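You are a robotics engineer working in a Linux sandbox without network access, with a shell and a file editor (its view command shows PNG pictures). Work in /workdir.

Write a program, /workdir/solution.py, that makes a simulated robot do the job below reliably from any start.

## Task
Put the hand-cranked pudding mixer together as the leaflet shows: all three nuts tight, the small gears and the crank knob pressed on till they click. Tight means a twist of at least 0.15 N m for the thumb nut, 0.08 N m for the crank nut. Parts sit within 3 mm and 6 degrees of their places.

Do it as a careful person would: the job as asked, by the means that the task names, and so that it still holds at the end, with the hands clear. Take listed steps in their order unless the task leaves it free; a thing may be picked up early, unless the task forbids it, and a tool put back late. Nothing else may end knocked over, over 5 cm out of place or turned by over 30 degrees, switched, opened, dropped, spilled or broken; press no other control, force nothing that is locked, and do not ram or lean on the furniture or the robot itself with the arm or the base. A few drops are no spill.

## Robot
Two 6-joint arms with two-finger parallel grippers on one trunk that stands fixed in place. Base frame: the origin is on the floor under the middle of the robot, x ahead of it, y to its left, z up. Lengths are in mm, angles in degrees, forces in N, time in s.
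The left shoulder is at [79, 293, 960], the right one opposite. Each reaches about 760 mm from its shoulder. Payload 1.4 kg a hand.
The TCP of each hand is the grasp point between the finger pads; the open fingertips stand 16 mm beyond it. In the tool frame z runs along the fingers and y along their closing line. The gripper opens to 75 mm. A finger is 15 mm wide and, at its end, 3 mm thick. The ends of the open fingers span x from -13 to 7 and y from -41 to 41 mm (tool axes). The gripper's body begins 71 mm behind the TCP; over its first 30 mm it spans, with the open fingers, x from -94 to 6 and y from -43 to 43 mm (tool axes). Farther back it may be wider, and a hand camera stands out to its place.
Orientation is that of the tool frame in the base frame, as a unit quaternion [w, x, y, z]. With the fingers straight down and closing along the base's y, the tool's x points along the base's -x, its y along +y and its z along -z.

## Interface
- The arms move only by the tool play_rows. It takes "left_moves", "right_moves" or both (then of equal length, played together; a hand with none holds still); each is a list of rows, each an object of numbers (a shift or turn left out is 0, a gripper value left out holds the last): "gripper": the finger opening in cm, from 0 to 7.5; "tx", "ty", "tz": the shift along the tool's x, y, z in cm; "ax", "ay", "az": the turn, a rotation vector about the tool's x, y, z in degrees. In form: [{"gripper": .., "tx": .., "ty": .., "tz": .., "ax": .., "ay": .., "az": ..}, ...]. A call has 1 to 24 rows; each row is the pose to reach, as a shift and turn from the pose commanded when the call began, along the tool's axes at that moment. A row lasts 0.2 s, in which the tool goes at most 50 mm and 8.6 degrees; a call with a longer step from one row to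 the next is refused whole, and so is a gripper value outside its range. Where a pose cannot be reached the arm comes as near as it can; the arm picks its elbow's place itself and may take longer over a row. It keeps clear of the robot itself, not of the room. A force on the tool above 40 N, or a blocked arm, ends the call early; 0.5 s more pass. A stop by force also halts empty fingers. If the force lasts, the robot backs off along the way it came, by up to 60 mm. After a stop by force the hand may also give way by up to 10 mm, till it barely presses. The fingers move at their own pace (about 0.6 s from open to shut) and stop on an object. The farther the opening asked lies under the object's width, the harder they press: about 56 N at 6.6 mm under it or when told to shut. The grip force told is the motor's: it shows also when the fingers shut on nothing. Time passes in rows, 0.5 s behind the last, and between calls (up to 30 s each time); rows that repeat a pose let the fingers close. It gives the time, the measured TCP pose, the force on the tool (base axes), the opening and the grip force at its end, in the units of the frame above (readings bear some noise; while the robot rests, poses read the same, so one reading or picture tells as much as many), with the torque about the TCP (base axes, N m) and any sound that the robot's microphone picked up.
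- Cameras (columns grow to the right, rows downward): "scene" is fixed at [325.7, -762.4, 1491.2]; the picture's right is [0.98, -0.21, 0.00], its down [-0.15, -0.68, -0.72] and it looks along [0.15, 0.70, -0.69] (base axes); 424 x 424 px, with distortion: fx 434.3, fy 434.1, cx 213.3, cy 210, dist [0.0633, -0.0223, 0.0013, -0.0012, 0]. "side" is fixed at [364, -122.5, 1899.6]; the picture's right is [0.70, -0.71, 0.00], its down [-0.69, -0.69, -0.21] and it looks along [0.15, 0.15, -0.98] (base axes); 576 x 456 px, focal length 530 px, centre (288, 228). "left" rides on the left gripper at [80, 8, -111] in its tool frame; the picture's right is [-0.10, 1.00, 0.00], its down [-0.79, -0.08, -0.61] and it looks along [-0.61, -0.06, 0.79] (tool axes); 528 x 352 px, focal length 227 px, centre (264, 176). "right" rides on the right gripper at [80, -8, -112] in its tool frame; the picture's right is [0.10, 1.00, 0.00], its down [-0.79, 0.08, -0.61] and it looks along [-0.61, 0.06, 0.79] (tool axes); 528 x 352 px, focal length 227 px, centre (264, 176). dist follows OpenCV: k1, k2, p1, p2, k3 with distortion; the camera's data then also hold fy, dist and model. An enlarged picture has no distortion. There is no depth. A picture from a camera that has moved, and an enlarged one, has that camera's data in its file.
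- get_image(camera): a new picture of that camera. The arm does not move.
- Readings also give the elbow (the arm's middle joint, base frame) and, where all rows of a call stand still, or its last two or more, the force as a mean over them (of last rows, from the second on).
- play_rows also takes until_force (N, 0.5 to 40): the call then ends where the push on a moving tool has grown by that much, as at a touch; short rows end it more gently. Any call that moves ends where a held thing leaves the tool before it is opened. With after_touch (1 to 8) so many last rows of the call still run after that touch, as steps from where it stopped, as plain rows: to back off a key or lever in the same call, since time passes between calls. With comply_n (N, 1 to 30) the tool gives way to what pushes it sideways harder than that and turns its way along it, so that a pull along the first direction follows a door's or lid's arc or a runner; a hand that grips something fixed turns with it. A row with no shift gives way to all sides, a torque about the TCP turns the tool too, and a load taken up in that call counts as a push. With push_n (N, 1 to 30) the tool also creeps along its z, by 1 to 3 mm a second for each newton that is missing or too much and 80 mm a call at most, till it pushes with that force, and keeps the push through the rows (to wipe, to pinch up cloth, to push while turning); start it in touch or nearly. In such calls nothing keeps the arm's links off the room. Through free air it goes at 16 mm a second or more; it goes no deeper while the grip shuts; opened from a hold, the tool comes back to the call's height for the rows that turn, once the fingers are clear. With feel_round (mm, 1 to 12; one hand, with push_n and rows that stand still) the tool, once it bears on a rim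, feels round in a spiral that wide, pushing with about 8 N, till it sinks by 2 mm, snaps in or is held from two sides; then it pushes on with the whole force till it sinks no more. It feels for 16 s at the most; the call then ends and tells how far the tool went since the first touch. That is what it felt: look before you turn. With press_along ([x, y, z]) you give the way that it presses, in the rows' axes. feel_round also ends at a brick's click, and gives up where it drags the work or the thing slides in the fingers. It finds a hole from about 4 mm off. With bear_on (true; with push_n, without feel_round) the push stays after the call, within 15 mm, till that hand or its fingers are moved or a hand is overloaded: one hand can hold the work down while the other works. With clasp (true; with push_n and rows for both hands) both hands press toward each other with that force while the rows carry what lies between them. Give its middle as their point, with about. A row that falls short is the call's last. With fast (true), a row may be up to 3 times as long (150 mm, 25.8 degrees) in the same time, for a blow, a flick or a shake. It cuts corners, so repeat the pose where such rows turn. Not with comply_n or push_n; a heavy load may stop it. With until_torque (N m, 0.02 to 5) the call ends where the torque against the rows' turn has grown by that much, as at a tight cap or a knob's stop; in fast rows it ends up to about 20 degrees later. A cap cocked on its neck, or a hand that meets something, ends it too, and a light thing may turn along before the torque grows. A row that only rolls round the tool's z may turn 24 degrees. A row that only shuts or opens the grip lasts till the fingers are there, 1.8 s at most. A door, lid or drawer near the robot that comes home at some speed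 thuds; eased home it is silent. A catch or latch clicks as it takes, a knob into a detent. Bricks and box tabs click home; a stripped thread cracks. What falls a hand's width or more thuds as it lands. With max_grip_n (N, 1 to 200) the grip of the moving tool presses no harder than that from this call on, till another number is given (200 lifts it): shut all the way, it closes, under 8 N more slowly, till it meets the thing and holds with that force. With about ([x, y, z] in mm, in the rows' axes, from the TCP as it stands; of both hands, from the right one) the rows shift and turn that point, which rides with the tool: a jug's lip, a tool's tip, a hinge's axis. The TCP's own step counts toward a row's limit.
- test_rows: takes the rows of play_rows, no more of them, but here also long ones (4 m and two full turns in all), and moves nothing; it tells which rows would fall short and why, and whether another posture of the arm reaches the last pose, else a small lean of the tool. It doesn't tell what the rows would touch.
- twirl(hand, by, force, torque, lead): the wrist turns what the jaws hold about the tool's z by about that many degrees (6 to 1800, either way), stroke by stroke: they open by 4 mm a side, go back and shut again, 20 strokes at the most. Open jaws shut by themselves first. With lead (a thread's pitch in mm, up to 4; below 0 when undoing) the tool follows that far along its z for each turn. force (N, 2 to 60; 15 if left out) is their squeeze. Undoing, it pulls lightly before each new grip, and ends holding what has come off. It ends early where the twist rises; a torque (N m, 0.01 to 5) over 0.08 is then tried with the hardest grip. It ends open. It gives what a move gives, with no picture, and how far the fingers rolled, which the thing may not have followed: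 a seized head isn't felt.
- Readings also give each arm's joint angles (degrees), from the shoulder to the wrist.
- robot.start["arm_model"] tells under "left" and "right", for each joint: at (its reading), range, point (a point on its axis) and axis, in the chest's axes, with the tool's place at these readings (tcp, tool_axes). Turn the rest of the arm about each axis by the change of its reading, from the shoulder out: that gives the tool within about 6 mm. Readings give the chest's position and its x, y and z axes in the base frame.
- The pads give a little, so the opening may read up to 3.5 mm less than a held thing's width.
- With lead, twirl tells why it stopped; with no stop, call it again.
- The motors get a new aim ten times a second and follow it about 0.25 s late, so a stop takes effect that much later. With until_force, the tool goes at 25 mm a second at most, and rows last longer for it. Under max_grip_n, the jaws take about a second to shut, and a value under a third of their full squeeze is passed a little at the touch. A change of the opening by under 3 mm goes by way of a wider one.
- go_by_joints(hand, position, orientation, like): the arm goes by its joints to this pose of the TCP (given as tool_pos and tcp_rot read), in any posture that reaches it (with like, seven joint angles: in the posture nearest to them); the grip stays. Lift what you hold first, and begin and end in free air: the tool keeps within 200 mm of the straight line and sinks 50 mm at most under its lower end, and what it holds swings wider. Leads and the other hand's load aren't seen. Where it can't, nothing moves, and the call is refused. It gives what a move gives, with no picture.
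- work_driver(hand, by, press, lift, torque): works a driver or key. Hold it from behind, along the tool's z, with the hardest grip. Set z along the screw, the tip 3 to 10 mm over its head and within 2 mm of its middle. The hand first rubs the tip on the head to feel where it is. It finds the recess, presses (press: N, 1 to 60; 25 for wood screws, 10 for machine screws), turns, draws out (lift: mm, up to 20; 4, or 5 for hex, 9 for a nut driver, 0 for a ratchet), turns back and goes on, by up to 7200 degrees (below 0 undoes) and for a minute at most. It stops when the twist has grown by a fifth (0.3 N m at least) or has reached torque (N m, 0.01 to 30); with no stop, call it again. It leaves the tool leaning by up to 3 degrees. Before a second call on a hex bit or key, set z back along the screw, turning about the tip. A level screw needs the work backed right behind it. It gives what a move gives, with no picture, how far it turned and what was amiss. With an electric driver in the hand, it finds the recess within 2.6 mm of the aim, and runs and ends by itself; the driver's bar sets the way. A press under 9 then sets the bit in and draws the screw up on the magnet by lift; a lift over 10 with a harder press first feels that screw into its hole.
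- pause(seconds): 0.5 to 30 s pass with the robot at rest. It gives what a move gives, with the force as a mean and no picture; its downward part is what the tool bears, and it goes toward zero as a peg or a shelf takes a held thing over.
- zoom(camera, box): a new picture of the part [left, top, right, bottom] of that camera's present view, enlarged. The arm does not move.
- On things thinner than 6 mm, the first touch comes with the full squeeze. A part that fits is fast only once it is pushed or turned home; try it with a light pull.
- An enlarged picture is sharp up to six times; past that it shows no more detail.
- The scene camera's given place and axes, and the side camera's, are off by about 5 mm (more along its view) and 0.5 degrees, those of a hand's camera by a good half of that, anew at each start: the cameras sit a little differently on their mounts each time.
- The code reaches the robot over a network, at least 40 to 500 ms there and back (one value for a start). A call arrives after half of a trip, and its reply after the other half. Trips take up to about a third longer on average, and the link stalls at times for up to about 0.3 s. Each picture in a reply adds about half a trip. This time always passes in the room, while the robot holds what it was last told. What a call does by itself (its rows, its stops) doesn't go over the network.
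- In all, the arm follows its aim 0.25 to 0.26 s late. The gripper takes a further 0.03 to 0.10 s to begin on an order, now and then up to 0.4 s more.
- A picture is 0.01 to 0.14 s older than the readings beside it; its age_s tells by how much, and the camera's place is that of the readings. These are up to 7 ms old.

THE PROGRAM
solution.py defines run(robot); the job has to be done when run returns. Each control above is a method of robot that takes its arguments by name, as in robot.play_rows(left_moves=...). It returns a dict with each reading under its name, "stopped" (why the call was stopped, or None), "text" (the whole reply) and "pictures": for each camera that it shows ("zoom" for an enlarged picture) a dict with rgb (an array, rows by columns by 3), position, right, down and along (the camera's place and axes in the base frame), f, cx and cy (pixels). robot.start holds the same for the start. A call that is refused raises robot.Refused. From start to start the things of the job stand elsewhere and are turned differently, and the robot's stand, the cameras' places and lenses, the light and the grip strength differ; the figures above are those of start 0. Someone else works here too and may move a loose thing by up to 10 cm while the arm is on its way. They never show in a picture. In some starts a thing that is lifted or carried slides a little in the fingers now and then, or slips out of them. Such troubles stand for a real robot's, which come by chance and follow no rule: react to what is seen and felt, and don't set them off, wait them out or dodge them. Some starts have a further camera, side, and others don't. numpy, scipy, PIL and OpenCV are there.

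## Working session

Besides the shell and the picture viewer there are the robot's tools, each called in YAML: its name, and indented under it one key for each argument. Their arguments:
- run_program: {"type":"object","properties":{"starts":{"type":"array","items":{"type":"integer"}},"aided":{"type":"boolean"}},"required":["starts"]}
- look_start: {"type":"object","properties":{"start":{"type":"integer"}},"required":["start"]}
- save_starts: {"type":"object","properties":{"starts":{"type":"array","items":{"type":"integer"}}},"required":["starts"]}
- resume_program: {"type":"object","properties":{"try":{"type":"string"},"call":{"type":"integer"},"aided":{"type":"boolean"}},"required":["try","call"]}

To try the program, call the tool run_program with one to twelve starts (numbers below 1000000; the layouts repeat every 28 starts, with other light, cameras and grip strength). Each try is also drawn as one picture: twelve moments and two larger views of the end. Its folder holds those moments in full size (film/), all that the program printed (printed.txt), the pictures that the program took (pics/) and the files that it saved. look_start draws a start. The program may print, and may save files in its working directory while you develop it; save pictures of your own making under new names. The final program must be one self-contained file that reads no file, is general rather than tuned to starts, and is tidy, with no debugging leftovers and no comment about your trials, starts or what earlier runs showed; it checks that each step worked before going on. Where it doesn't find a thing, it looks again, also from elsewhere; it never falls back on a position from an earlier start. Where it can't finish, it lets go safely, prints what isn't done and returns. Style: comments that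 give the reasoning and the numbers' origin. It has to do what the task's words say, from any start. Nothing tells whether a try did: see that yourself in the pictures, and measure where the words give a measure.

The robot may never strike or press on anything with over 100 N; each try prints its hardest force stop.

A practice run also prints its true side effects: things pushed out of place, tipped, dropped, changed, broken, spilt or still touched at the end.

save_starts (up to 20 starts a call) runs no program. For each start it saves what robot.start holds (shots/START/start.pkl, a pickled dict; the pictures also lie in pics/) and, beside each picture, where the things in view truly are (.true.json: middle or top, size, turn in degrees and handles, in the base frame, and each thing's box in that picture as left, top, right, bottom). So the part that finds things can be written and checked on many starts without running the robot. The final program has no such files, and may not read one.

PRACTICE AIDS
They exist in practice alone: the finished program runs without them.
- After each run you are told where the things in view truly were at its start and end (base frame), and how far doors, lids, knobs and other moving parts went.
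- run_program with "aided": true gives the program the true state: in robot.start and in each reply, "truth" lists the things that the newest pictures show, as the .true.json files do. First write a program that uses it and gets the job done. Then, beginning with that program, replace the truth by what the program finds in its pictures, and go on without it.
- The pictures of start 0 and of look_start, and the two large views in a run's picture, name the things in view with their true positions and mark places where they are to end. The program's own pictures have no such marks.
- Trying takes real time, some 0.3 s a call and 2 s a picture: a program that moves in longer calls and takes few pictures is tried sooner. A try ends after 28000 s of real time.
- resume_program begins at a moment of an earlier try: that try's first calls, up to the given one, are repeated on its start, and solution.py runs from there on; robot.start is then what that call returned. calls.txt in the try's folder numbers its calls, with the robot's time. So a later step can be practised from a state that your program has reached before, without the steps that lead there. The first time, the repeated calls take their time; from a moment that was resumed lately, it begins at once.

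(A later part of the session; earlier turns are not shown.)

```bash
cd /workdir; cat src/50_arm.py src/60_room.py
```

```text
# ======================================================================================
# An arm: where it truly is by its readings, its moves and its camera
# ======================================================================================

class Trouble(Exception):
    """A step did not go as it should."""


def between(A, B, pace):
    """Even steps from pose A to pose B, each of at most `pace` mm and 7.4 degrees: the 24 rows of
    a call then stay under half a turn."""
    step = gap(B, A)
    count = max(1, math.ceil(max(norm(step[:3]) / pace, norm(step[3:]) / 7.4)))
    return [nudged(A, step * (k + 1) / count) for k in range(count)]


class Arm:
    """Poses are true ones in the table's frame, unless they are called `read` or `aim`."""

    # What lies between readings and truth: shift (mm) and tilt of the arm's base, the joints'
    # offsets, their sag per N m of gravity, a turn of the tool (degrees). The first row is the
    # usual value on this type of arm, the second how much it varies.
    USUAL = np.array([0, 0, 0, 0, -0.8, 0, 0, 0, 0, 0, 0, 0, 0, 0.03, 0.02, 0.3, 0.85, 0, 0, 0, 0.0])
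    VARIES = np.array([12, 6, 5, 0.3, 0.35, 0.01, 0.7, 0.7, 1, 3, 2.5, 3.5, 0.01, 0.02, 0.08, 0.12, 0.3, 0.01,
                       0.15, 0.1, 0.01])
    PLAY = np.array([0.11, 0.05, 0.04, 0.04, 0.06, 0.06])       # slack in the joints, degrees

    def __init__(self, robot, name):
        self.robot, self.name = robot, name
        model, chest = robot.start["arm_model"][name], np.round(robot.start["chest position"])
        self.linkage = Linkage(chest + [*model["point"][0][:2], model["point"][1][2]])
        self.side = 1 if name == "left" else -1
        self.errors = self.USUAL.copy()
        self.take(robot.start)
        self.aim, self.lag, self.tries, self.adrift = self.read, np.zeros(6), 0, False
        self.told_mounts = [inv(self.read) @ camera_pose(robot.start["pictures"][name])]
        self.mount = self.told_mount = self.told_mounts[0]      # the camera in the tool's frame
        self.camera = View(robot.start["pictures"][name])
        self.held = self.hold = self.grip = None        # the thing in the fingers, its pose there, the Grip
        self.clicked = False

    def take(self, reply):
        w, x, y, z = reply[self.name + "_tcp_rot"]
        self.read = pose(reply[self.name + "_tool_pos"], Rotation.from_quat([x, y, z, w]).as_matrix())
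        self.opening = reply[self.name + "_grip_width"]
        self.force = np.array(reply[self.name + "_contact_force"], float)
        self.reply = reply

    def call(self, control, **arguments):
        try:
            self.take(getattr(self.robot, control)(**arguments))
        except self.robot.Refused as refusal:
            raise Trouble(f"the robot refused a move: {refusal}") from None
        self.clicked |= bool(re.search(r"heard.*(snap|click)", self.reply["text"]))
        return self.reply

    # ---- readings and truth ----

    def base_error(self):
        return nudged(pose(self.linkage.base), self.errors[:6]) @ pose(-self.linkage.base)

    def model(self, q, point=None):
        """The true pose at the joint readings q. Given a point that rides with the tool, also
        how it shifts and turns with each of the errors."""
        weight = self.linkage.weight(q)
        T, points, axes = self.linkage.chain(q + self.errors[6:12] + self.errors[12:18] * weight)
        B = self.base_error()
        T = B @ T @ pose(R=rot(self.errors[18:]))
        if point is None:
            return T
        points = np.r_[[B[:3] @ [*self.linkage.base, 1]] * 3, apply(B, points), [T[:3, 3]] * 3]
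        axes = np.r_[np.eye(3), axes @ B[:3, :3].T, T[:3, :3].T]
        turns = np.c_[np.radians(np.cross(axes, point - points)), axes].T
        return T, np.c_[np.eye(6)[:, :3], turns[:, :9], turns[:, 3:9] * weight, turns[:, 9:]]

    def truly(self, read):
        return self.model(self.linkage.joints(read, nearest=True))

    @property
    def T(self):
        return self.truly(self.read)

    def joints_for(self, T, spare=2.0):
        """The joint readings at which the tool is truly at T; None if it can't get there."""
        q = self.linkage.joints(inv(self.base_error()) @ T @ pose(R=rot(-self.errors[18:])), spare < 0)
        if q is None:
            return None
        read = q - self.errors[6:12] - self.errors[12:18] * self.linkage.weight(q)
        return read if min(self.linkage.spare(q), self.linkage.spare(read)) > spare else None

    def reading_for(self, T):
        q = self.joints_for(T, spare=0.0)
        if q is None:
            raise Trouble(f"the {self.name} arm can't reach {T[:3, 3].round()}")
        return self.linkage.chain(q)[0]

    # ---- moves ----

    def play(self, aims, opening=None, after=0, **options):
        """Play poses (as read) as rows, with that opening `after` so many of them. Returns why the
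        robot stopped early, if it did."""
        for first in range(0, len(aims), 24):
            rows = []
            for aim in aims[first:first + 24]:
                step = inv(self.aim) @ aim
                numbers = np.r_[step[:3, 3] / 10, rot_vector(step)].round(4).tolist()
                rows.append(dict(zip(("tx", "ty", "tz", "ax", "ay", "az"), numbers)))
                if opening is not None and first + len(rows) > after:
                    rows[-1]["gripper"] = float(opening) / 10
            reply = self.call("play_rows", **{self.name + "_moves": rows}, **options)
            stopped = reply["stopped"]
            if "as far as the arm can" in reply["text"] or norm(gap(aim, self.read)[:3]) > 45:
                stopped = stopped or "a row fell short"
            # After a stop, or when the robot has steered by itself, only the reading tells the aim.
            self.aim = aim
            if stopped or "push_n" in options:
                self.aim, self.lag, self.tries, self.adrift = self.read, np.zeros(6), 0, True
            if stopped:
                return stopped
        return None

    def settle(self):
        """In free air the tool rests on its aim, which a load at the last stop may have hidden."""
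        if self.adrift:
            self.aim, self.lag, self.tries, self.adrift = self.read, np.zeros(6), 0, False

    def line(self, aim, pace=30.0):
        """Rows from the present aim straight to another, `pace` mm or 7.4 degrees at a time."""
        return between(self.aim, aim, pace)

    def follow(self, legs, opening=None, paces=(25, 44, 25)):
        """Go along lists of joint readings, waiting a row after each so as not to cut the corner.
        The fingers move only once the first leg has taken them clear."""
        self.settle()
        aims, self.lag, self.tries, ends = [self.aim], np.zeros(6), 0, []
        for leg, pace in zip(legs, paces):
            poses = [self.linkage.chain(q)[0] for q in leg]
            if len(between(poses[0], poses[-1], 1.0)) > 1 or leg is legs[-1]:
                for T, after in zip(poses, poses[1:] + [None]):
                    if after is None or len(between(aims[-1], after, pace)) > 1:
                        aims += between(aims[-1], T, pace)
                aims.append(aims[-1])
            ends.append(len(aims) - 1)
        stopped = self.play(aims[1:], opening, ends[0])
        if stopped:
            raise Trouble(f"the {self.name} arm was stopped on its way: {stopped}")

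    def aim_for(self, T):
        return nudged(self.reading_for(T), -self.lag)

    def move(self, T, pace=30.0, opening=None, **options):
        return self.play(self.line(self.aim_for(T), pace), opening, **options)

    def approach(self, T, times=1, away=np.zeros(3)):
        """Come down on pose T from just above and aside.

        Friction and play leave the tool a few millimetres off its aim, but always by the same
        `lag`, give or take half a millimetre, when it comes the same way. So each try improves
        the mean of that lag, and the move may go on straight down without a swerve."""
        self.settle()
        aside = unit(np.cross(UP, T[:3, 3] - self.linkage.base))
        aside = away + (aside if aside @ away >= 0 else -aside)
        for _ in range(times):
            aim = self.aim_for(T)
            via = shifted(aim, 5 * UP + 2.5 * aside)
            stopped = self.play(self.line(via, 12) + [via, shifted(aim, 2.5 * UP), aim])
            if stopped:
                raise Trouble(f"the {self.name} arm was stopped: {stopped}")
            self.tries += 1
            self.lag = self.lag + (gap(self.read, aim) - self.lag) / min(self.tries, 4)

    def rest(self, seconds=0.5):
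        self.call("pause", seconds=seconds)

    # ---- the camera ----

    def cover(self):
        """What rides with the camera and hides its view."""
        back = inv(self.mount)
        hand = [(finger_shape(self.opening, edges=False), back)]
        return hand + ([(self.held.shape, back @ self.hold)] if self.held else [])

    def close_up(self, points, margin):
        """A view enlarged round the points, with `margin` mm to spare."""
        self.camera.T = self.T @ self.mount
        return self.picture(self.camera.frame(points, margin))

    def overview(self):
        """The upper half of the picture, which the fingers leave free, at twice the size."""
        width, height = (self.camera.size // 2).tolist()
        view, beside = (self.picture([left, 0, left + width, height]) for left in (0, width))
        view.rgb, view.size = np.hstack([view.rgb, beside.rgb]), view.size * [2, 1]
        return view

    def picture(self, box=None):
        if box is None:
            picture = self.robot.get_image(camera=self.name)["pictures"][self.name]
        else:
            picture = self.robot.zoom(camera=self.name, box=box)["pictures"]["zoom"]
        # The arm creeps after a move, and the picture's own data tell where to.
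        self.told_camera = camera_pose(picture)
        self.read = self.told_camera @ inv(self.told_mount)
        return View(picture, self.T @ self.mount, self.cover())

    def compare_mount(self):
        """Straight after a picture at rest: learn where the readings put the camera on the tool."""
        self.rest()
        self.told_mounts.append(inv(self.read) @ self.told_camera)
        steps = [gap(T, self.told_mounts[0]) for T in self.told_mounts]
        self.told_mount = nudged(self.told_mounts[0], np.median(steps, 0))

    def find_mount(self, views):
        """The camera sits some millimetres off its told place; the open fingers show by how much."""
        views = [view.moved(self.told_mount) for view in views]
        fingers, spread = finger_shape(self.opening), [3, 3, 3.5, 0.25, 0.25, 0.25]
        fits = [fit(views, fingers, pose([x, y, 0]), spread, reach=3, anchor=np.eye(4))
                for x in (-4, 0, 4) for y in (-4, 0, 4)]
        best = max(fits, key=lambda found: found.score)
        self.mount = inv(best.T) @ self.told_mount
        return best.score


def calibrate(arms, sightings, T):
    """Fit the arms' errors, and the pose T of one upright thing, to sightings of that thing.

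    A sighting is (arm, joint readings, the thing's pose in the camera's frame, its covariance
    there). Returns the thing's pose and how many standard deviations each sighting is off."""
    size = len(Arm.USUAL)
    weights = np.ones(len(sightings))
    for _ in range(6):
        H = np.diag(np.r_[np.tile(Arm.VARIES ** -2, len(arms)), 1e-4, 1e-4, 1e-4])
        b = H @ np.r_[np.concatenate([Arm.USUAL - arm.errors for arm in arms]), 0, 0, 0]
        misfits = []
        for (arm, q, seen, covariance), weight in zip(sightings, weights):
            tool, rates = arm.model(q, T[:3, 3])
            camera = tool @ arm.mount
            turn, slack = np.kron(np.eye(2), camera[:3, :3]), rates[:, 6:12] * Arm.PLAY
            info = np.linalg.inv(turn @ covariance @ turn.T + slack @ slack.T)
            J = np.zeros((6, len(b)))
            J[:, arms.index(arm) * size:][:, :size] = rates
            J[:, -3:] = -np.eye(6)[:, [0, 1, 5]]
            miss = gap(T, camera @ seen)
            H += weight * J.T @ info @ J
            b += weight * J.T @ info @ miss
            misfits.append(math.sqrt(miss @ info @ miss / 6))
        step = np.linalg.solve(H, b)
        for k, arm in enumerate(arms):
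            arm.errors = arm.errors + step[k * size:][:size]
        T = nudged(T, np.r_[step[-3:-1], 0, 0, 0, step[-1]])
        if norm(step) < 3:      # once it has closed in, let outliers count less
            weights = 1 / (1 + (np.array(misfits) / 2.5) ** 2)
    return T, misfits


# ======================================================================================
# Keeping clear: a height map of the table, and ways and viewpoints over it
# ======================================================================================

MARGIN = 14     # a moving hand keeps this far from things: it sags and cuts corners by up to 10 mm


class Relief:
    """Heights of the things on the table, over a `level` that holds wherever nothing is known."""

    CELL, CORNER, CELLS = 2.0, np.array([0, -1000]), np.array([500, 1000])

    def __init__(self, things=(), level=TABLE):
        self.heights = {0: np.full(self.CELLS, level, np.float32)}
        solids = [apply(thing.T, corners) for thing in things for corners in thing.shape.hulls]
        for corners in sorted(solids, key=lambda corners: corners[:, 2].max()):
            outline = cv2.convexHull(self.cells(corners)[:, ::-1].astype(np.int32))
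            cv2.fillConvexPoly(self.heights[0], outline, max(level, float(corners[:, 2].max())))

    def cells(self, points):
        return np.clip(np.round((points[..., :2] - self.CORNER) / self.CELL), 0, self.CELLS - 1).astype(int)

    def under(self, points, beside=0):
        """The greatest height within `beside` mm of each point."""
        if beside not in self.heights:
            width = 2 * round(beside / self.CELL) + 1
            disc = cv2.getStructuringElement(cv2.MORPH_ELLIPSE, (width, width))
            self.heights[beside] = cv2.dilate(self.heights[0], disc)
        cells = self.cells(points)
        return self.heights[beside][cells[..., 0], cells[..., 1]]

    def room(self, points, beside):
        """The least height of the points over what lies within `beside` mm of them."""
        return float((points[..., 2] - self.under(points, beside)).min())


def in_own_way(arm, points):
    """Whether a hand there comes too near the robot's stand, its trunk or the arm's own foot.

    The numbers bound the poses that test_rows turns down."""
    x, y, z = points.T
    foot = np.hypot(x - arm.linkage.base[0], y - arm.linkage.base[1]) < 95
    return bool((((z < 875) & (x < 205)) | foot | ((y * arm.side < 150) & (x < 130))).any())


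def body_of(arm, opening=None):
    """Points on the hand and what it holds, in the tool's frame."""
    points = hand_points(round(arm.opening if opening is None else opening), arm.side)
    return np.r_[points, apply(arm.hold, arm.held.kind.points)] if arm.held else points


def swing(a, b):
    """Joint readings from a to b, all joints moving evenly."""
    return list(np.linspace(a, b, math.ceil(np.abs(b - a).max() / 1.2) + 2))


def climb(arm, T, body, relief):
    """Joint readings along a way up from pose T, and the heights there. Straight up is always
    clear; where the arm's reach ends, the hand draws in or leans as far as there is room."""
    inward = unit((arm.linkage.base - T[:3, 3]) * [1, 1, 0])
    steps = [np.r_[rise * UP + way * shift * inward, way * lean * np.cross(UP, inward)]
             for rise, shift, lean in ((5, 2, 0), (5, 0, 1), (3, 4, 0), (3, 0, 2), (1, 5, 0), (1, 0, 2)) for way in (1, -1)]
    path, heights = [arm.joints_for(T, spare=-90)], [T[2, 3]]
    while heights[-1] < TABLE + 400 and len(path) < 120:
        options = []
        for cost, step in enumerate([np.r_[6 * UP, 0, 0, 0]] + steps):
            if options and min(options)[0] <= cost:
                break
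            q, points = arm.joints_for(nudged(T, step), spare=0.0), apply(nudged(T, step), body)
            if q is not None and (not cost or relief.room(points, 6) > 4 and not in_own_way(arm, points)):
                options.append((cost + 3 * max(6 - arm.linkage.spare(q), 0), cost, q, step))
        if not options:
            break
        _, _, q, step = min(options)
        T = nudged(T, step)
        path.append(q)
        heights.append(T[2, 3])
    return path, heights


def way_to(arm, T, relief, least, opening=None):
    """Three legs of joint readings that lead to pose T: up, across and down. The hand crosses as low
    as the margin allows, but above the height `least`."""
    arm.reading_for(T)
    body = body_of(arm, max(arm.opening, opening or 0))
    ends = [climb(arm, end, body, relief) for end in (arm.T, T)]

    def is_clear(path):
        # On a short way the arm has no time to stray.
        margin = MARGIN if np.abs(path[0] - path[-1]).max() > 3 else 4
        for k, q in enumerate(path[::3] + path[-1:]):
            points = apply(arm.model(q), body)
            if relief.room(points, margin) < margin or points[:, 2].min() < least or k and in_own_way(arm, points):
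                return False
        return True

    # Where the even swing is not clear, a stop halfway helps: with the elbow opened, or anywhere.
    detours = [np.zeros(6), np.array([0, 12, -25, 8, 0, 0]), *np.random.default_rng(0).normal(0, 16, (60, 6))]
    low, high = sorted([arm.T[2, 3], T[2, 3]])
    for detour in detours:
        for height in [0, *np.arange(low + 25, high, 30)] + [high + more for more in (0, 20, 45, 80, 120, 180, 250)]:
            up, down = (path[:np.searchsorted(heights, height) + 1] for path, heights in ends)
            halfway = (up[-1] + down[-1]) / 2 + detour
            across = swing(up[-1], halfway) + swing(halfway, down[-1])
            if arm.linkage.spare(halfway) > 0 and is_clear([up[-1], down[-1]]) and is_clear(across):
                return up, across, down[::-1]
    raise Trouble(f"the {arm.name} arm has no clear way to {T[:3, 3].round()}")


def viewpoints(arm, point, distances, relief, furthest):
    """Clear poses, as (pose, joints, turn, tilt), whose camera sees the point past the fingertips.

    No part of the hand goes beyond x = `furthest`, behind which the leaflet stands."""
    out = point - arm.linkage.base
    body, found = body_of(arm), []
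    for distance in distances:
        # The fingers hide the lower half of the picture; this ray is the middle of the upper half.
        seen = arm.mount[:3, 3] + distance * np.array([-0.34, 0, 0.94])
        for turn in (0, -25, 25, -50, 50, -75, 75, -100, 100):
            for tilt in (0, -15, 15, 30, 45):
                R = facing(math.degrees(math.atan2(out[1], out[0])) + turn, tilt)
                T = pose(point - R @ seen, R)
                q = arm.joints_for(T, spare=6.0)
                # Nearer than 220 mm to the trunk, or far across it, the other arm would be in the way.
                if q is not None and T[0, 3] > 220 and -75 < q[0] * arm.side < 80:
                    points = apply(T, body)
                    if relief.room(points, MARGIN) > MARGIN and points[:, 0].max() < furthest and not in_own_way(arm, points):
                        found.append((T, q, turn, tilt))
    return found
```

```bash
cd /workdir; cat src/65_plan.py src/68_detect.py
```

```text
# ======================================================================================
# Planning: which hand takes a part how, so that it can also put it where it belongs
# ======================================================================================

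class Grip:
    """A way to hold a part. hold: its pose in the tool's frame; gape: the opening next to it."""

    def __init__(self, kind, handle, turn, tilt, spare=14.0):
        point, self.width, _ = kind.handles[handle]
        self.kind, self.handle, self.tilt, self.gape = kind, handle, tilt, min(self.width + spare, 75.0)
        self.cost = abs(tilt) / 12 + 2.5 * (handle > 0) + 2 * (spare < 14)
        # A fingertip is a wedge whose end spans x = -4 to 6 at z = 15 to 16. The handle's upright
        # line leaves by that end, and one of these corners is the lowest point.
        R = facing(turn, tilt)
        tip = np.array([1 + 2.5 * math.sin(math.radians(tilt)), 0, 15])
        drop = -((np.array([[5.8, 0, 16], [-3, 0, 16]]) - tip) @ R[2]).min()
        self.hold = inv(pose(point + drop * UP - R @ tip, R))
        # How high over its grip the hand waits: clear of a low part, and round a tall one's tip.
        self.rise = min(kind.height - point[2] + 14, 30.0)

    def holds(self, opening):
        """Whether the fingers have shut on the handle; their pads give by up to 3.5 mm."""
        return self.width - 4.5 < opening < self.width + 2


@functools.lru_cache(None)
def grips_of(kind, makeshift):
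    """The grips in which the hand is clear of the part itself and of the table. The more it is
    tilted, the farther it reaches, and the lower its camera hangs."""
    tilts = (0, 10, 20, 30, 38, 45, 50, 53, 56, 60, 65, 70)
    if makeshift:
        grips = [Grip(kind, handle, turn + more, tilt, 7.0) for handle, (_, _, turns) in enumerate(kind.handles)
                 for turn in turns for more in ((0, 7.5) if turns is ANY else (0,)) for tilt in (-24, -12) + tilts]
    else:
        grips = [Grip(kind, 0, turn, tilt) for turn in kind.handles[0][2] for tilt in tilts]
    thing = Thing(kind, upright([500, 0, TABLE]))
    relief = Relief([thing])
    return [grip for grip in grips
            if relief.room(apply(thing.T @ inv(grip.hold), hand_points(round(grip.width + 16), 1)), 0) > 1]


def hover_over(arm, T, rise):
    """Where the hand waits and looks before it goes to pose T round a part: `rise` mm higher,
    and drawn back along the fingers if it must be."""
    for back in (0.0, 0.5, 1.0):
        way = (1 - back) * UP - back * T[:3, 2]
        hover = shifted(T, rise * way / way[2])
        if arm.joints_for(shifted(hover, 6 * UP)) is not None:
            return hover
    return None


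def strain(arm, T, opening, relief):
    """How awkward a pose of the hand is: 0 if not at all, None if it is out of the question."""
    q = arm.joints_for(T, spare=2.5)
    if q is None or not -80 < q[0] * arm.side < 85:
        return None
    hand = hand_points(round(opening), arm.side)
    points, tips = apply(T, hand), hand[:, 2] > -25
    if relief.room(points[tips], 0) < 1 or relief.room(points[~tips], 6) < 3 or in_own_way(arm, points):
        return None
    cramped = sum(relief.room(points[tips], beside) < 1 or relief.room(points[~tips], 2 * beside + 4) < 7
                  for beside in (2, 4, 8))
    return 1.2 * cramped + max(0, 12 - arm.linkage.spare(q)) / 4 + abs(q[5]) / 200


def is_trapped(arm, T, grip, relief):
    """Whether the hand at pose T can't rise straight up far enough to be clear of the things round it."""
    points = apply(T, np.r_[hand_points(round(grip.width), arm.side), apply(grip.hold, grip.kind.rim)])
    return arm.joints_for(shifted(T, max(MARGIN - relief.room(points, 30), 0) * UP)) is None


def hidden_share(arm, T, grip, relief):
    """The share of the part that other things hide from the camera of a hand at pose T."""
    rim, handle = grip.kind.rim, np.array(grip.kind.handles[grip.handle][0])
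    points = apply(T @ grip.hold, np.r_[rim, (rim + handle * [1, 1, 0]) / 2] + (handle[2] + 3) * UP)
    sights = points + (apply(T, arm.mount[:3, 3]) - points) * np.linspace(0.1, 0.9, 33)[:, None, None]
    return float((sights[..., 2] < relief.under(sights)).any(0).mean())


class Move:
    """An arm takes a part in a grip and brings it to the pose `goal`."""

    def __init__(self, cost, arm, grip, goal=None):
        self.cost, self.arm, self.grip, self.goal = cost, arm, grip, goal


def takings(arms, kind, T, relief, makeshift=False):
    """The ways to take a part that stands at T, best first; the relief is that of all else."""
    found = []
    for arm in arms:
        for grip in grips_of(kind, makeshift):
            tool = T @ inv(grip.hold)
            cost = strain(arm, tool, grip.gape, relief)
            if cost is not None:
                hover = hover_over(arm, tool, grip.rise)
                if hover is not None and strain(arm, hover, grip.gape, relief) is not None:
                    cost += 5 * is_trapped(arm, tool, grip, relief) + 6 * hidden_share(arm, tool, grip, relief)
                    found.append(Move(cost + grip.cost, arm, grip))
    return sorted(found, key=lambda move: move.cost)


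def bringing(takes, goals, rise, relief):
    """The best of those ways that also brings the part down on one of the goals from `rise` mm above."""
    best, tried = None, set()
    for take in takes:
        if best and best.cost <= take.cost:
            break
        if take.grip.kind.spins is ANY:       # then all headings of the hand come to the same
            if (take.arm, take.grip.tilt) in tried:
                continue
            tried.add((take.arm, take.grip.tilt))
        for goal in goals:
            tool = goal @ inv(take.grip.hold)
            cost = strain(take.arm, tool, take.grip.gape, relief)
            if cost is not None and take.arm.joints_for(shifted(tool, rise * UP)) is not None:
                cost += take.cost + 8 * hidden_share(take.arm, tool, take.grip, relief)
                if not best or cost < best.cost:
                    best = Move(cost, take.arm, take.grip, goal)
    return best


def spun(seats, spins):
    return [seat @ upright([0, 0, 0], spin) for seat in seats for spin in spins]


def reach_of(arms, point):
    """The arm that is nearest to a point, and its distance as seen from above."""
    return min(((norm((point - arm.linkage.base)[:2]), arm) for arm in arms), key=lambda pair: pair[0])[::-1]


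def rim_grips():
    """Poses of the tool, in the bowl's frame, with a finger on either side of its wall.

    The wall leans out by 12 degrees, and its middle is at radius 90 where the fingertips come."""
    return [upright([0, 0, 0], round_by) @ pose([90, 0, 73], rot([0, 11.9, 0]) @ facing(flip, tilt)) @ pose([-1, 0, -15])
            for round_by in range(0, 360, 15) if 40 < round_by % 180 < 140 for flip in (90, -90) for tilt in (0, 15)]


def slide_poses(A, B):
    step = gap(B, A)
    count = math.ceil(max(norm(step[:3]) / 15, abs(step[5]) / 7, 1))
    return [nudged(A, step * k / count) for k in range(count + 1)]


def footprint(T):
    """Outline of the room that the mixer needs at pose T, for a hand to get at what stands next to it."""
    points = np.concatenate([ring(118)] + [ring(48, at=(way * STUD, 0)) for way in (-1, 1)])
    return apply(T, at_height(points, 0))[:, :2]


def swept_by(poses, things):
    """Those of the things that the bowl would touch, or come to stand too near to, on its slide.
    Low things only meet its foot, and not if it moves away from them."""
    middles = np.array([T[:2, 3] for T in poses])
    ears = np.array([apply(T, [way * STUD, 0, 0])[:2] for T in poses for way in (-1, 1)])
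    found = []
    for thing in things:
        points = apply(thing.T, thing.kind.rim)[:, None, :2]
        from_middle, from_ears = (lengths(points - these).min(0) for these in (middles, ears))
        near = from_middle[1:].min() < min(97 if thing.kind.handles else 88, from_middle[0])
        if thing.kind.handles:
            near |= from_middle[-1] < 112 or from_ears[-2:].min() < 42
            near |= thing.kind.height > 60 and (from_middle.min() < 108 or from_ears.min() < 38)
        if near:
            found.append(thing)
    return found


# ======================================================================================
# Where in some views a kind of thing may stand
# ======================================================================================

@functools.lru_cache(None)
def usual_outline(kind, azimuth, slant):
    """The edges, about the kind's middle, that show from a camera's usual distance in that direction.

    Their weights are dealt into columns by the way they run in the picture: a mere line then
    agrees with one column only."""
    R = rot([0, 0, azimuth]) @ rot([0, slant, 0])
    eye = kind.middle + 330 * R @ UP
    points, tangents, weights = kind.shape.edges(eye)
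    shown = np.flatnonzero(~kind.shape.hides(eye, points))
    ways = np.round(np.arctan2(tangents @ R[:, 1], tangents @ R[:, 0]) / (math.pi / 4)) % 4
    columns = [shown[ways[shown] == way] for way in range(4)]
    columns = [some for some in columns if weights[some].sum() > 0.09 * weights[shown].sum()]
    rows = [some[np.linspace(0, len(some) - 1, 64 // len(columns)).astype(int)] for some in columns]
    dealt = np.kron(np.eye(len(rows)), np.ones((len(rows[0]), 1)))
    rows = np.concatenate(rows)
    return [part.astype(np.float32) for part in (points[rows] - kind.middle, tangents[rows], dealt * weights[rows, None])]


def standing_out(view, middles, kind):
    """How much (0 to 1) a squat part there would differ in colour from all round it, the same way."""
    scales = view.f / view.local(middles)[:, 2]
    pixels, rays = view.pixels(middles)[:, None], scales[:, None, None] * ring(1, 12)
    inner, outer = (sample(view.blurred(2.5), pixels + radius * rays) + 12
                    for radius in (0.55 * kind.extent, math.hypot(kind.extent, kind.height / 2) + 5))
    steps = np.log(inner / outer)
    steps -= 0.6 * brightness(steps)[..., None]     # shadows alter the brightness, and hardly the hue
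    alike = np.sort(np.einsum("ijk,ik->ij", steps, unit(np.einsum("ijk->ik", steps))), 1)[:, 2].clip(0)
    return alike / (alike + 0.25)


class Chart:
    """How well a kind's outline agrees with some views, at upright poses all over an area (x0, x1, y0, y1)."""

    def __init__(self, kind, area, floors):
        self.kind, self.step = kind, 10.0 if kind is TRAY else float(np.clip(kind.extent / 8, 2.5, 6.5))
        turns = math.ceil(math.radians(kind.period) * kind.extent / self.step / 1.5) if kind.period > 60 else 1
        self.yaws = np.arange(turns) * kind.period / turns
        grid = np.meshgrid(np.arange(*area[:2], self.step), np.arange(*area[2:], self.step), [0.0], indexing="ij")
        self.places = np.stack(grid, -1).reshape(-1, 3)
        self.places[:, 2] = floors.under(self.places)
        self.total = np.zeros((turns, *grid[0].shape[:2]), np.float32)
        self.count = np.zeros(len(self.places))

    def add(self, view):
        """Take in a view in which the known things are blotted out."""
        kind, middles = self.kind, self.places + self.kind.height / 2 * UP
        sights = unit(view.eye - middles)
        near = np.flatnonzero((sights[:, 2] > 0.47) & (sights @ view.T[:3, 2] < -0.5))
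        free = np.zeros(len(near))
        for aside in at_height(ring(0.6 * kind.extent, 5), 0):
            u, v = view.pixels(middles[near] + aside).T
            inside = (u >= 0) & (u < view.size[0]) & (v >= 0) & (v < view.size[1])
            free[inside] += view.free[v[inside].astype(int), u[inside].astype(int)] / 5
        shown = near[free > (0.5 if kind.extent < 60 else 0.3)]
        # Places that are seen from nearly the same direction share one outline.
        azimuths = np.round(np.degrees(np.arctan2(sights[shown, 1], sights[shown, 0])) / 20).astype(int) % 18
        groups = azimuths + 18 * np.round(np.degrees(np.arccos(sights[shown, 2])) / 12).astype(int)
        scores = np.zeros((len(self.yaws), len(middles)), np.float32)
        for group in np.unique(groups).tolist():
            members = shown[groups == group]
            poses = np.tile(np.eye(4), (len(members), 1, 1))
            poses[:, :3, 3] = self.places[members]
            for k, yaw in enumerate(self.yaws):
                poses[:, :3, :3] = rot([0, 0, yaw])
                edges = usual_outline(kind, round(group - yaw / 20) % 18 * 20, group // 18 * 12)
                scores[k, members] = np.exp(np.log(np.maximum(view.agreement(edges, poses, 0.6 * self.step), 0.02)).mean(1))
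        if kind.period <= 60 and len(shown):
            scores[0, shown] += 0.5 * standing_out(view, middles[shown], kind)
        # The views disagree by some millimetres, so each may have its best place a little aside.
        square = np.ones((2 * round(3.5 / self.step) + 1,) * 2, np.uint8)
        for total, layer in zip(self.total, scores.reshape(self.total.shape)):
            total += cv2.dilate(layer, square)
        self.count += cv2.dilate(scores[0].reshape(self.total.shape[1:]), square).ravel() > 0

    def guesses(self, count):
        """Things at the best poses. A tray is nearly square, so it is also tried the other way round."""
        total = self.total.reshape(len(self.yaws), -1)
        poses = np.tile(np.eye(4), (len(self.places), 1, 1))
        poses[:, :3, 3] = self.places
        poses[:, :3, :3] = np.array([rot([0, 0, yaw]) for yaw in self.yaws])[total.argmax(0)]
        best = peaks(poses, total.max(0) / (self.count + 0.7), count, max(12.0, 0.15 * self.kind.extent))
        return [Thing(self.kind, T @ pose(-self.kind.middle))
                for T in spun([T for T, _ in best], (0, 90) if self.kind is TRAY else (0,))]


def weakest_side(views, thing):
    """How well the views bear out that one of a large thing's four sides which they bear out least.
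    Straight edges are all about, and two or three of them may well happen to fit."""
    sums, half = np.zeros((2, 4)), np.abs(thing.kind.rim - thing.kind.middle).max(0)[:2]
    for view in views:
        points, tangents, weights = view.outline(thing.shape, thing.T)
        x, y = ((points - thing.kind.middle)[:, :2] / half).T
        dealt = np.c_[x > 0.7, x < -0.7, y > 0.7, y < -0.7] * weights[:, None]
        if len(points) >= 8:
            sums += dealt.sum(0) * np.r_[view.agreement((points, tangents, dealt), thing.T[None], 2.5, 2000), np.ones((1, 4))]
    return float(((sums[0] + 0.5) / (sums[1] + 5)).min())


def table_bounds(views, things):
    """The box (low corner, high corner) that is known to be table. The robot stands square to it.

    Its edges at the front and the sides are the first strong lines beyond all that stands on it."""
    middles = np.array([apply(thing.T, thing.kind.middle) for thing in things])
    bounds = np.array([middles.min(0), middles.max(0)])[:, :2]
    known, steps = [(thing.shape, thing.T) for thing in things], np.arange(4, 400, 2.0)
    for side, axis in ((0, 0), (0, 1), (1, 1)):
        out, along = np.eye(3)[axis] * (2 * side - 1), np.eye(3)[1 - axis]
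        points = np.linspace(*bounds[:, 1 - axis], 120)[:, None] * along + bounds[side, axis] * abs(out) + TABLE * UP
        poses = np.array([pose(step * out) for step in steps])
        scores = sum(view.without(known).agreement((points, np.tile(along, (120, 1)), np.ones(120)), poses, 2) for view in views)
        debug("EDGE", side, axis, round(scores.max(), 2), bounds[side, axis] + out[axis] * steps[np.argmax(scores > 0.8 * scores.max())], np.sort(scores[np.abs(steps - steps[scores.argmax()]) > 15])[-1].round(2))
        if scores.max() > 0.5:
            bounds[side, axis] += out[axis] * steps[np.argmax(scores > 0.8 * scores.max())]
    return bounds


def overlap(a, b):
    """Whether two things can't both be there. Anything may stand on a tray."""
    if (a.kind is TRAY) != (b.kind is TRAY) or norm((a.T - b.T)[:2, 3]) > 400:
        return False
    outlines = [apply(thing.T, thing.kind.rim)[:, :2].astype(np.float32) for thing in (a, b)]
    outlines = [cv2.convexHull(outline) for outline in outlines]
    return cv2.intersectConvexConvex(*outlines)[0] > 0.25 * min(map(cv2.contourArea, outlines))
```

```bash
cd /workdir; cat src/70_sight.py
```

```text
# ======================================================================================
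# Finding the things
# ======================================================================================

class Lookout:
    """Knows where the things are, by looking at them."""

    def __init__(self, robot):
        self.robot = robot
        self.arms = [Arm(robot, "left"), Arm(robot, "right")]
        self.things, self.bowl = [], None
        self.mounted = []       # the parts that are on the bowl, and go where it goes
        self.middle = None      # where the bowl first stood
        self.table = None       # the corners of the stretch that is known to be table
        self.furthest = 700.0   # the leaflet stands behind this x
        self.last_seen = None   # where the part that went missing was
        self.must_search = True
        self.busy = None        # the arm that is not parked

    def relief(self, but=(), level=TABLE):
        return Relief([thing for thing in self.things if thing not in but], level)

    def unknown_level(self):
        """What has not been found may stand anywhere, and on a tray: this is how high it reaches."""
        return TABLE + max([kind.height + 8 for kind in self.missing() if kind.handles], default=0)

    def loose(self):
        return [thing for thing in self.things if thing.kind.handles and thing not in self.mounted]

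    def go(self, arm, T, opening=None):
        for other in self.arms:
            if other is not arm:
                self.park(other)
        self.busy = arm
        # Loose things may have been moved unseen, so on a long way an empty hand clears them all.
        tallest = max([thing.kind.height + 10 for thing in self.loose()], default=0)
        far = norm((T - arm.T)[:2, 3]) > 50
        least = max(TABLE + tallest * (far and not arm.held), self.unknown_level() + 12)
        arm.follow(way_to(arm, T, self.relief([arm.held]), least, opening), opening)

    def park(self, arm):
        """Out to the side and high up, clear of the other arm and of the cameras' view."""
        T = pose(arm.linkage.base + [150, 190 * arm.side, 30], facing(50 * arm.side))
        if norm(arm.T[:3, 3] - T[:3, 3]) > 60:
            arm.follow(way_to(arm, T, self.relief([arm.held]), self.unknown_level() + 12))

    def bowl_guesses(self, views):
        """Likely places of the bowl: green patches with its round outline."""
        poses = poses_at(np.arange(250, 850, 6), np.arange(-600, 600, 6), [TABLE], [0])
        scores = np.zeros(len(poses))
        for view in views:
            points, tangents, weights = view.outline(self.bowl.shape, upright([550, 0, TABLE]))
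            wall = np.abs(np.hypot(points[:, 0], points[:, 1]) - 84) < 12
            red, green, blue = view.blurred(1.5).transpose(2, 0, 1) + 10
            mint = ((green > 1.08 * red) & (green > blue)).astype(np.float32)
            mint = cv2.GaussianBlur(mint, (0, 0), 40 * view.scale([550, 0, TABLE]))
            share = sample(mint, view.pixels(poses[:, :3, 3] + 55 * UP))
            outline = view.agreement((points[wall], tangents[wall], weights[wall]), poses, 4, 80)
            scores = np.maximum(scores, (outline + 0.5 * share) * view.shows(poses[:, :3, 3] + 55 * UP))
        return [T for T, _ in peaks(poses, scores, 3, 80)]

    def sight_bowl(self, view, yaw_known):
        """Fit the bowl in a view whose direction may be 9 degrees off."""
        shape, fits = self.bowl.shape, []
        yaws = [0] if yaw_known else range(0, 180, 10)
        swings = np.array([view.T @ pose(R=rot([x, y, 0])) @ inv(view.T)
                           for x in np.arange(-9, 9.1, 0.6) for y in np.arange(-9, 9.1, 0.6)])
        for yaw in yaws:
            T = self.bowl.T @ upright([0, 0, 0], yaw)
            scores = view.agreement(view.outline(shape, T), swings @ T, 2.5)
            fits += [(score, T) for T, score in peaks(swings @ T, scores, 2, 4)]
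        fits = [fit([view], shape, T, [20, 20, 20, 4, 4, 6], reach=reach)
                for _, T in sorted(fits, key=lambda pair: -pair[0])[:4] for reach in (4, 9)]
        best = max(fits, key=lambda found: found.score)
        # The rim's two edges are 3.7 mm apart, and a fit can take one for the other.
        tries = [fit([view], shape, shifted(best.T, 3 * way * axis), [20, 20, 20, 4, 4, 6], reach=2)
                 for axis in view.T[:3, :3].T for way in (-1, 1)]
        return max(tries + [best], key=lambda found: found.score)

    def learn_arms(self):
        """Find the bowl, and learn the arms' errors by seeing it from postures that differ a lot."""
        for arm in self.arms:
            self.park(arm)
        fixed = [View(self.robot.get_image(camera=name)["pictures"][name])
                 for name in ("scene", "side") if name in self.robot.start["pictures"]]
        self.bowl = Thing(BOWL, upright([550, 0, TABLE]))
        guesses, sightings = self.bowl_guesses(fixed), []
        self.bowl.T = guesses.pop(0)
        for arm in sorted(self.arms, key=lambda arm: norm(arm.linkage.base - self.bowl.T[:3, 3])):
            used, pictures, seen = [], [], 0
            while seen < 6:
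                if len(used) > 14:
                    raise Trouble(f"the {arm.name} hand's camera does not find the bowl")
                middle = self.bowl.T[:3, 3] + 50 * UP
                options = viewpoints(arm, middle, (300, 380), self.relief(level=self.unknown_level()), middle[0] + 100)
                if used:
                    T, q, _, _ = max(options, key=lambda o: min(norm((o[1] - q) * [2, 1, 1, 1, 1, 0.5]) for q in used))
                else:
                    T, q, _, _ = min(options, key=lambda o: abs(o[2]) + abs(o[3] - 15))
                used.append(q)
                self.go(arm, T, 75)
                view = arm.picture()
                pictures.append(view)
                found = self.sight_bowl(view, bool(sightings))
                if found.score > 0.45:
                    close = arm.close_up(apply(found.T, self.bowl.shape.corners), 6)
                    arm.compare_mount()
                    found = fit([close], self.bowl.shape, close.T @ inv(view.T) @ found.T, [10, 10, 10, 3, 3, 3])
                    view = close
                debug("cal", arm.name, q.round(), round(found.score, 2), found.T[:3, 3].round(1))
                if found.score < 0.55:
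                    if not sightings and guesses:
                        self.bowl.T, used = guesses.pop(0), []
                    continue
                if not sightings:
                    self.bowl.T = upright([*found.T[:2, 3], TABLE], yaw_of(found.T))
                turn = np.kron(np.eye(2), view.T[:3, :3])
                # Neighbouring edge samples err alike, so a fit is less sure than its sum says.
                covariance = 9 * np.linalg.inv(turn.T @ found.info @ turn + 0.01 * np.eye(6))
                q = arm.linkage.joints(view.told @ inv(arm.told_mount), nearest=True)
                sightings.append((arm, q, inv(view.T) @ found.T, covariance))
                seen += 1
                if seen in (1, 6):
                    score = arm.find_mount(pictures)
                    debug("mount", round(score, 2), gap(arm.mount, arm.told_mount).round(2))
                self.bowl.T, misfits = calibrate(self.arms, sightings, self.bowl.T)
            debug(arm.errors.round(2), np.round(misfits, 1), self.bowl.T[:3, 3].round(1))
        self.things.append(self.bowl)
        self.middle = self.bowl.T[:3, 3]
        self.furthest = self.middle[0] + 100

    # ---- the table ----

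    def missing(self):
        return [kind for kind in (BOWL, TRAY, TUBE) + PARTS
                if sum(thing.kind is kind for thing in self.things) < kind.count]

    def lose(self, thing):
        """The thing is not where it was thought to be."""
        self.things = [other for other in self.things if other is not thing]
        self.mounted = [other for other in self.mounted if other is not thing]
        self.last_seen, self.must_search = apply(thing.T, thing.kind.middle), True

    def look_from_above(self, point, turn=0.0, distances=(300, 360, 430), arm=None):
        """Bring a hand's camera over a point, turned about so from the arm. Returns the arm, if it can."""
        arm = arm or reach_of(self.arms, point)[0]
        options = viewpoints(arm, point, distances, self.relief([arm.held], self.unknown_level()), self.furthest)
        if not options:
            return None
        self.go(arm, min(options, key=lambda option: abs(option[2] - turn) + 3 * abs(option[3])
                         + norm((option[0] @ arm.mount)[:3, 3] - point))[0])
        return arm

    def confirm(self, views, guesses):
        """Fit the guessed things in each of the views that show them. Returns their scores: halfway
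        between the mean and the best of the views, since something not yet known may hide them in some."""
        fits = [[] for _ in guesses]
        for view in views:
            for thing, found in zip(guesses, fits):
                kind = thing.kind
                outline = apply(thing.T, kind.rim + kind.height / 2 * UP)
                middle = outline.mean(0)
                if unit(view.eye - middle)[2] > 0.45 and view.frames(outline).any() and \
                        view.shows(outline, self.blockers(view, middle)).mean() > (0.6 if kind.extent < 60 else 0.35):
                    found.append((self.search(view, thing, max(7.0, kind.extent / 10), 45 if kind.period <= 90 else 12), view))
        scores = []
        for thing, found in zip(guesses, fits):
            best = max([best for best, _ in found] + [Fit(thing.T)], key=lambda best: best.score)
            scores.append((best.score + sum(best.score for best, _ in found) / (len(found) + 0.2)) / 2)
            large = thing.kind.extent > 60 and scores[-1] > 0.35
            if large:       # one view may show no more of it than a straight edge
                best = fit([view for _, view in found], thing.shape, best.T, [8, 8, 1, 0.3, 0.3, 3], reach=4)
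            thing.T = upright([*best.T[:2, 3], thing.T[2, 3]], yaw_of(best.T))
            if large:
                scores[-1] = (scores[-1] + min(weakest_side(views, thing), 0.7)) / 2
        return scores

    def recognise(self, views, area, sure):
        """Add the missing things that the views show. The large ones go first: they give the
        height at which the small ones stand, and their edges are then no longer taken for others."""
        for kinds in ((TRAY,), (LID, COVER, BRIDGE), PARTS + (TUBE,)):
            floors = Relief([thing for thing in self.things if thing.kind is TRAY])
            charts = [Chart(kind, area, floors) for kind in self.missing() if kind in kinds]
            for view in views if charts else ():
                view = view.without([(thing.shape, thing.T) for thing in self.things])
                for chart in charts:
                    chart.add(view)
            guesses = [thing for chart in charts for thing in chart.guesses(14 if chart.kind.extent > 60 else 20)]
            for score, thing in sorted(zip(self.confirm(views, guesses), guesses), key=lambda pair: -pair[0]):
                if score > 0.35 and not any(overlap(thing, other) for other in self.things):
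                    debug("  seen", thing.kind.name, round(score, 2), thing.T[:3, 3].round(), round(yaw_of(thing.T)), "" if thing.kind in self.missing() else "SPARE")
                if score > sure and thing.kind in self.missing() and not any(overlap(thing, other) for other in self.things):
                    self.things.append(thing)

    def find_missing(self):
        """Look round where a part was last seen, then all over the table, then again from other sides."""
        # The table is 1.2 m wide, with the bowl near its middle; no hand reaches beyond x = 800.
        table = [np.array([x, self.middle[1] + y, TABLE]) for k, y in enumerate((400, 190, -20, -230, -440))
                 for x in (370, 480, 590, 700)[::1 if k % 2 else -1]]
        area = [230, 800, self.middle[1] - 660, self.middle[1] + 640]
        rounds = [([point + [0, aside, 0] for point in table], turn, area, sure)
                  for aside, turn, sure in ((0, 0, 0.5), (90, 50, 0.47), (-70, -50, 0.42))]
        if self.last_seen is not None:
            x, y, _ = self.last_seen
            near = [np.array([x + 75 * k, y, TABLE]) for k in (-1, 0, 1)]
            rounds[:0] = [(near, turn, [x - 170, x + 170, y - 170, y + 170], 0.55) for turn in (0, 50)]
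        views = []
        for points, turn, area, sure in rounds:
            if not any(kind.handles for kind in self.missing()):
                break
            for point in points:
                arm = self.look_from_above(point, turn)
                views += [arm.overview()] if arm else []
            self.recognise(views, area, sure)
            if self.table is None:
                self.table = table_bounds(views, self.things)
        self.last_seen, self.must_search = None, False

    # ---- close looks ----

    def blockers(self, view, point, but=()):
        """The (shape, pose) of the things that may stand between the camera and a point."""
        found, sight = [], (point - view.eye)[:2]
        for thing in self.things:
            if thing not in but and not any(thing is arm.held for arm in self.arms):
                offset = (thing.T[:3, 3] - view.eye)[:2]
                nearest = sight * np.clip(offset @ sight / (sight @ sight), 0, 1)
                if norm(offset - nearest) < np.abs(thing.shape.corners[:, :2]).max() + 70:
                    found.append((thing.shape, thing.T))
        return found

    def search(self, view, thing, radius, swing=12.0, but=()):
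        """The best fit of a standing thing within `radius` mm and `swing` degrees of its pose."""
        x, y, z = thing.T[:3, 3]
        blockers = self.blockers(view, thing.T[:3, 3], [thing, *but])
        extent = np.abs(thing.shape.corners[:, :2]).max()
        swing, step = min(swing, thing.kind.period / 2), max(1.0, radius / 12)
        steps = np.arange(-radius, radius + 0.1, step)
        yaws = np.linspace(-swing, swing, 2 * math.ceil(math.radians(swing) * extent / step / 1.5) + 1)
        poses = poses_at(x + steps, y + steps, [z], yaw_of(thing.T) + yaws)
        level = upright([x, y, z], yaw_of(thing.T))
        scores = view.agreement(view.outline(thing.shape, level, blockers), poses, 0.7 * step)
        spread = [4, 4, 1.2, 0.4, 0.4, 6 if thing.kind.period else 0.01]
        fits = [fit([view], thing.shape, T, spread, blockers, reach=1.5 * step) for T, _ in peaks(poses, scores, 2, 3)]
        return max(fits + [Fit(thing.T)], key=lambda found: found.score)

    def look_at(self, arm, thing, radius=7.0):
        """A close look at a standing thing from where the hand is."""
        view = arm.close_up(apply(thing.T, thing.shape.corners), radius + 2)
        found = self.search(view, thing, radius)
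        debug("look", thing.kind.name, round(found.score, 2), gap(found.T, thing.T))
        if found.score > 0.45:
            thing.T = found.T
        return found.score > 0.45

    def mixer(self):
        """The bowl with what is firm on it, as one thing."""
        mixer = Thing(BOWL, self.bowl.T)
        mixer.shape = Group([(thing.shape, inv(self.bowl.T) @ thing.T) for thing in self.firm()])
        return mixer

    def firm(self):
        """The beaters wobble, the small gears turn, and so does a nut until it is tight."""
        return [self.bowl] + [thing for thing in self.mounted
                              if thing.tight or thing.kind not in (BEATER, SMALL_GEAR, THUMB_NUT, CRANK_NUT)]

    def shift_mixer(self, T):
        for thing in self.mounted:
            thing.T = T @ inv(self.bowl.T) @ thing.T
        self.bowl.T = T

    def sight_mixer(self, views, searches=(0, 12)):
        """Fit the mixer where it is thought to be (0), or else at its best place within so many mm."""
        mixer, members = self.mixer(), self.firm()
        blockers = self.blockers(views[0], mixer.T[:3, 3], members)
        for radius in searches:
            # Its foot grips the table alike all round, so it turns by about a degree for each mm that it slides.
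            T = self.search(views[0], mixer, radius, min(radius + 3, 90), members).T if radius else mixer.T
            # The bare bowl shows its turn by the ears alone; while they are hidden, the last value stands.
            ears = apply(T, [[x, y, 89] for x in (-124, 124) for y in (-17, 17)])
            shows_turn = views[0].shows(ears, blockers).any() or any(thing.kind is BRIDGE for thing in members)
            level = upright([*T[:2, 3], TABLE], yaw_of(T if shows_turn else mixer.T))
            # It stands level on the table, give or take the arm's own 2 mm and 0.6 degrees. Those are
            # taken five times finer, since neighbouring edge samples err alike and so count too much.
            found = fit(views, mixer.shape, T, [4, 4, 0.4, 0.12, 0.12, 2 if shows_turn else 0.01], blockers, 4, level)
            debug("mixer", radius, round(found.score, 2), gap(found.T, self.bowl.T), found.T[2, 3].round(1), shows_turn)
            if found.score > 0.4 and abs(found.T[2, 3] - TABLE) < 8 and lean_of(found.T) < 3:
                self.shift_mixer(found.T)
                return True
        return False

    def find_mixer(self):
        """Look at the mixer from above, and search for it if it has moved. Returns the arm that looks."""
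        for turn, distance in ((0, 340), (50, 380), (-50, 380), (0, 260)):
            arm = self.look_from_above(self.bowl.T[:3, 3] + 80 * UP, turn, (distance, distance - 50),
                                       self.busy if self.busy.held else None)
            if arm:
                view = arm.close_up(apply(self.bowl.T, self.bowl.shape.corners), 15)
                if self.sight_mixer([view], [12]) or self.sight_mixer([arm.picture()], [120]):
                    return arm
        raise Trouble("the bowl is not to be found")

    def sight_held(self, arm, view):
        """Measure how the part lies in the fingers. It can only slide and turn in the plane between them."""
        tool, shape = view.T @ inv(arm.mount), arm.held.shape
        blockers = [(other, inv(tool) @ T) for other, T in self.blockers(view, tool[:3, 3])]
        blockers.append((finger_shape(arm.opening + 1.6, edges=False), np.eye(4)))
        view, spread = view.moved(arm.mount), [1, 1, 1, 2, 2, 2]
        best = fit([view], shape, arm.hold, spread, blockers)
        pads, poses = pose([0, 0, 10]), []
        for turn in np.arange(-32, 33, 4):
            turned = pads @ pose(R=rot([0, turn, 0])) @ inv(pads) @ arm.hold
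            poses.append(poses_at(np.arange(-12, 13, 2), [0], np.arange(-10, 21, 2), [0]) @ turned)
        poses = np.concatenate(poses)
        scores = view.agreement(view.outline(shape, arm.hold, blockers), poses, 1.2)
        for T, _ in peaks(poses, scores, 3, 3):
            slid = fit([view], shape, T, [3, 1, 3, 2, 4, 4], blockers, 3)
            slid = fit([view], shape, slid.T, spread, blockers)
            # A fit can gain by hiding the edges that speak against it, so it must also show as many.
            if slid.score > max(best.score + 0.08, 0.45) and slid.score * slid.seen > best.score * best.seen:
                best = slid
        debug("held", round(best.score, 2), gap(best.T, arm.hold), arm.opening)
        if best.score > 0.4:
            arm.hold = best.T
        return best.score > 0.25
```

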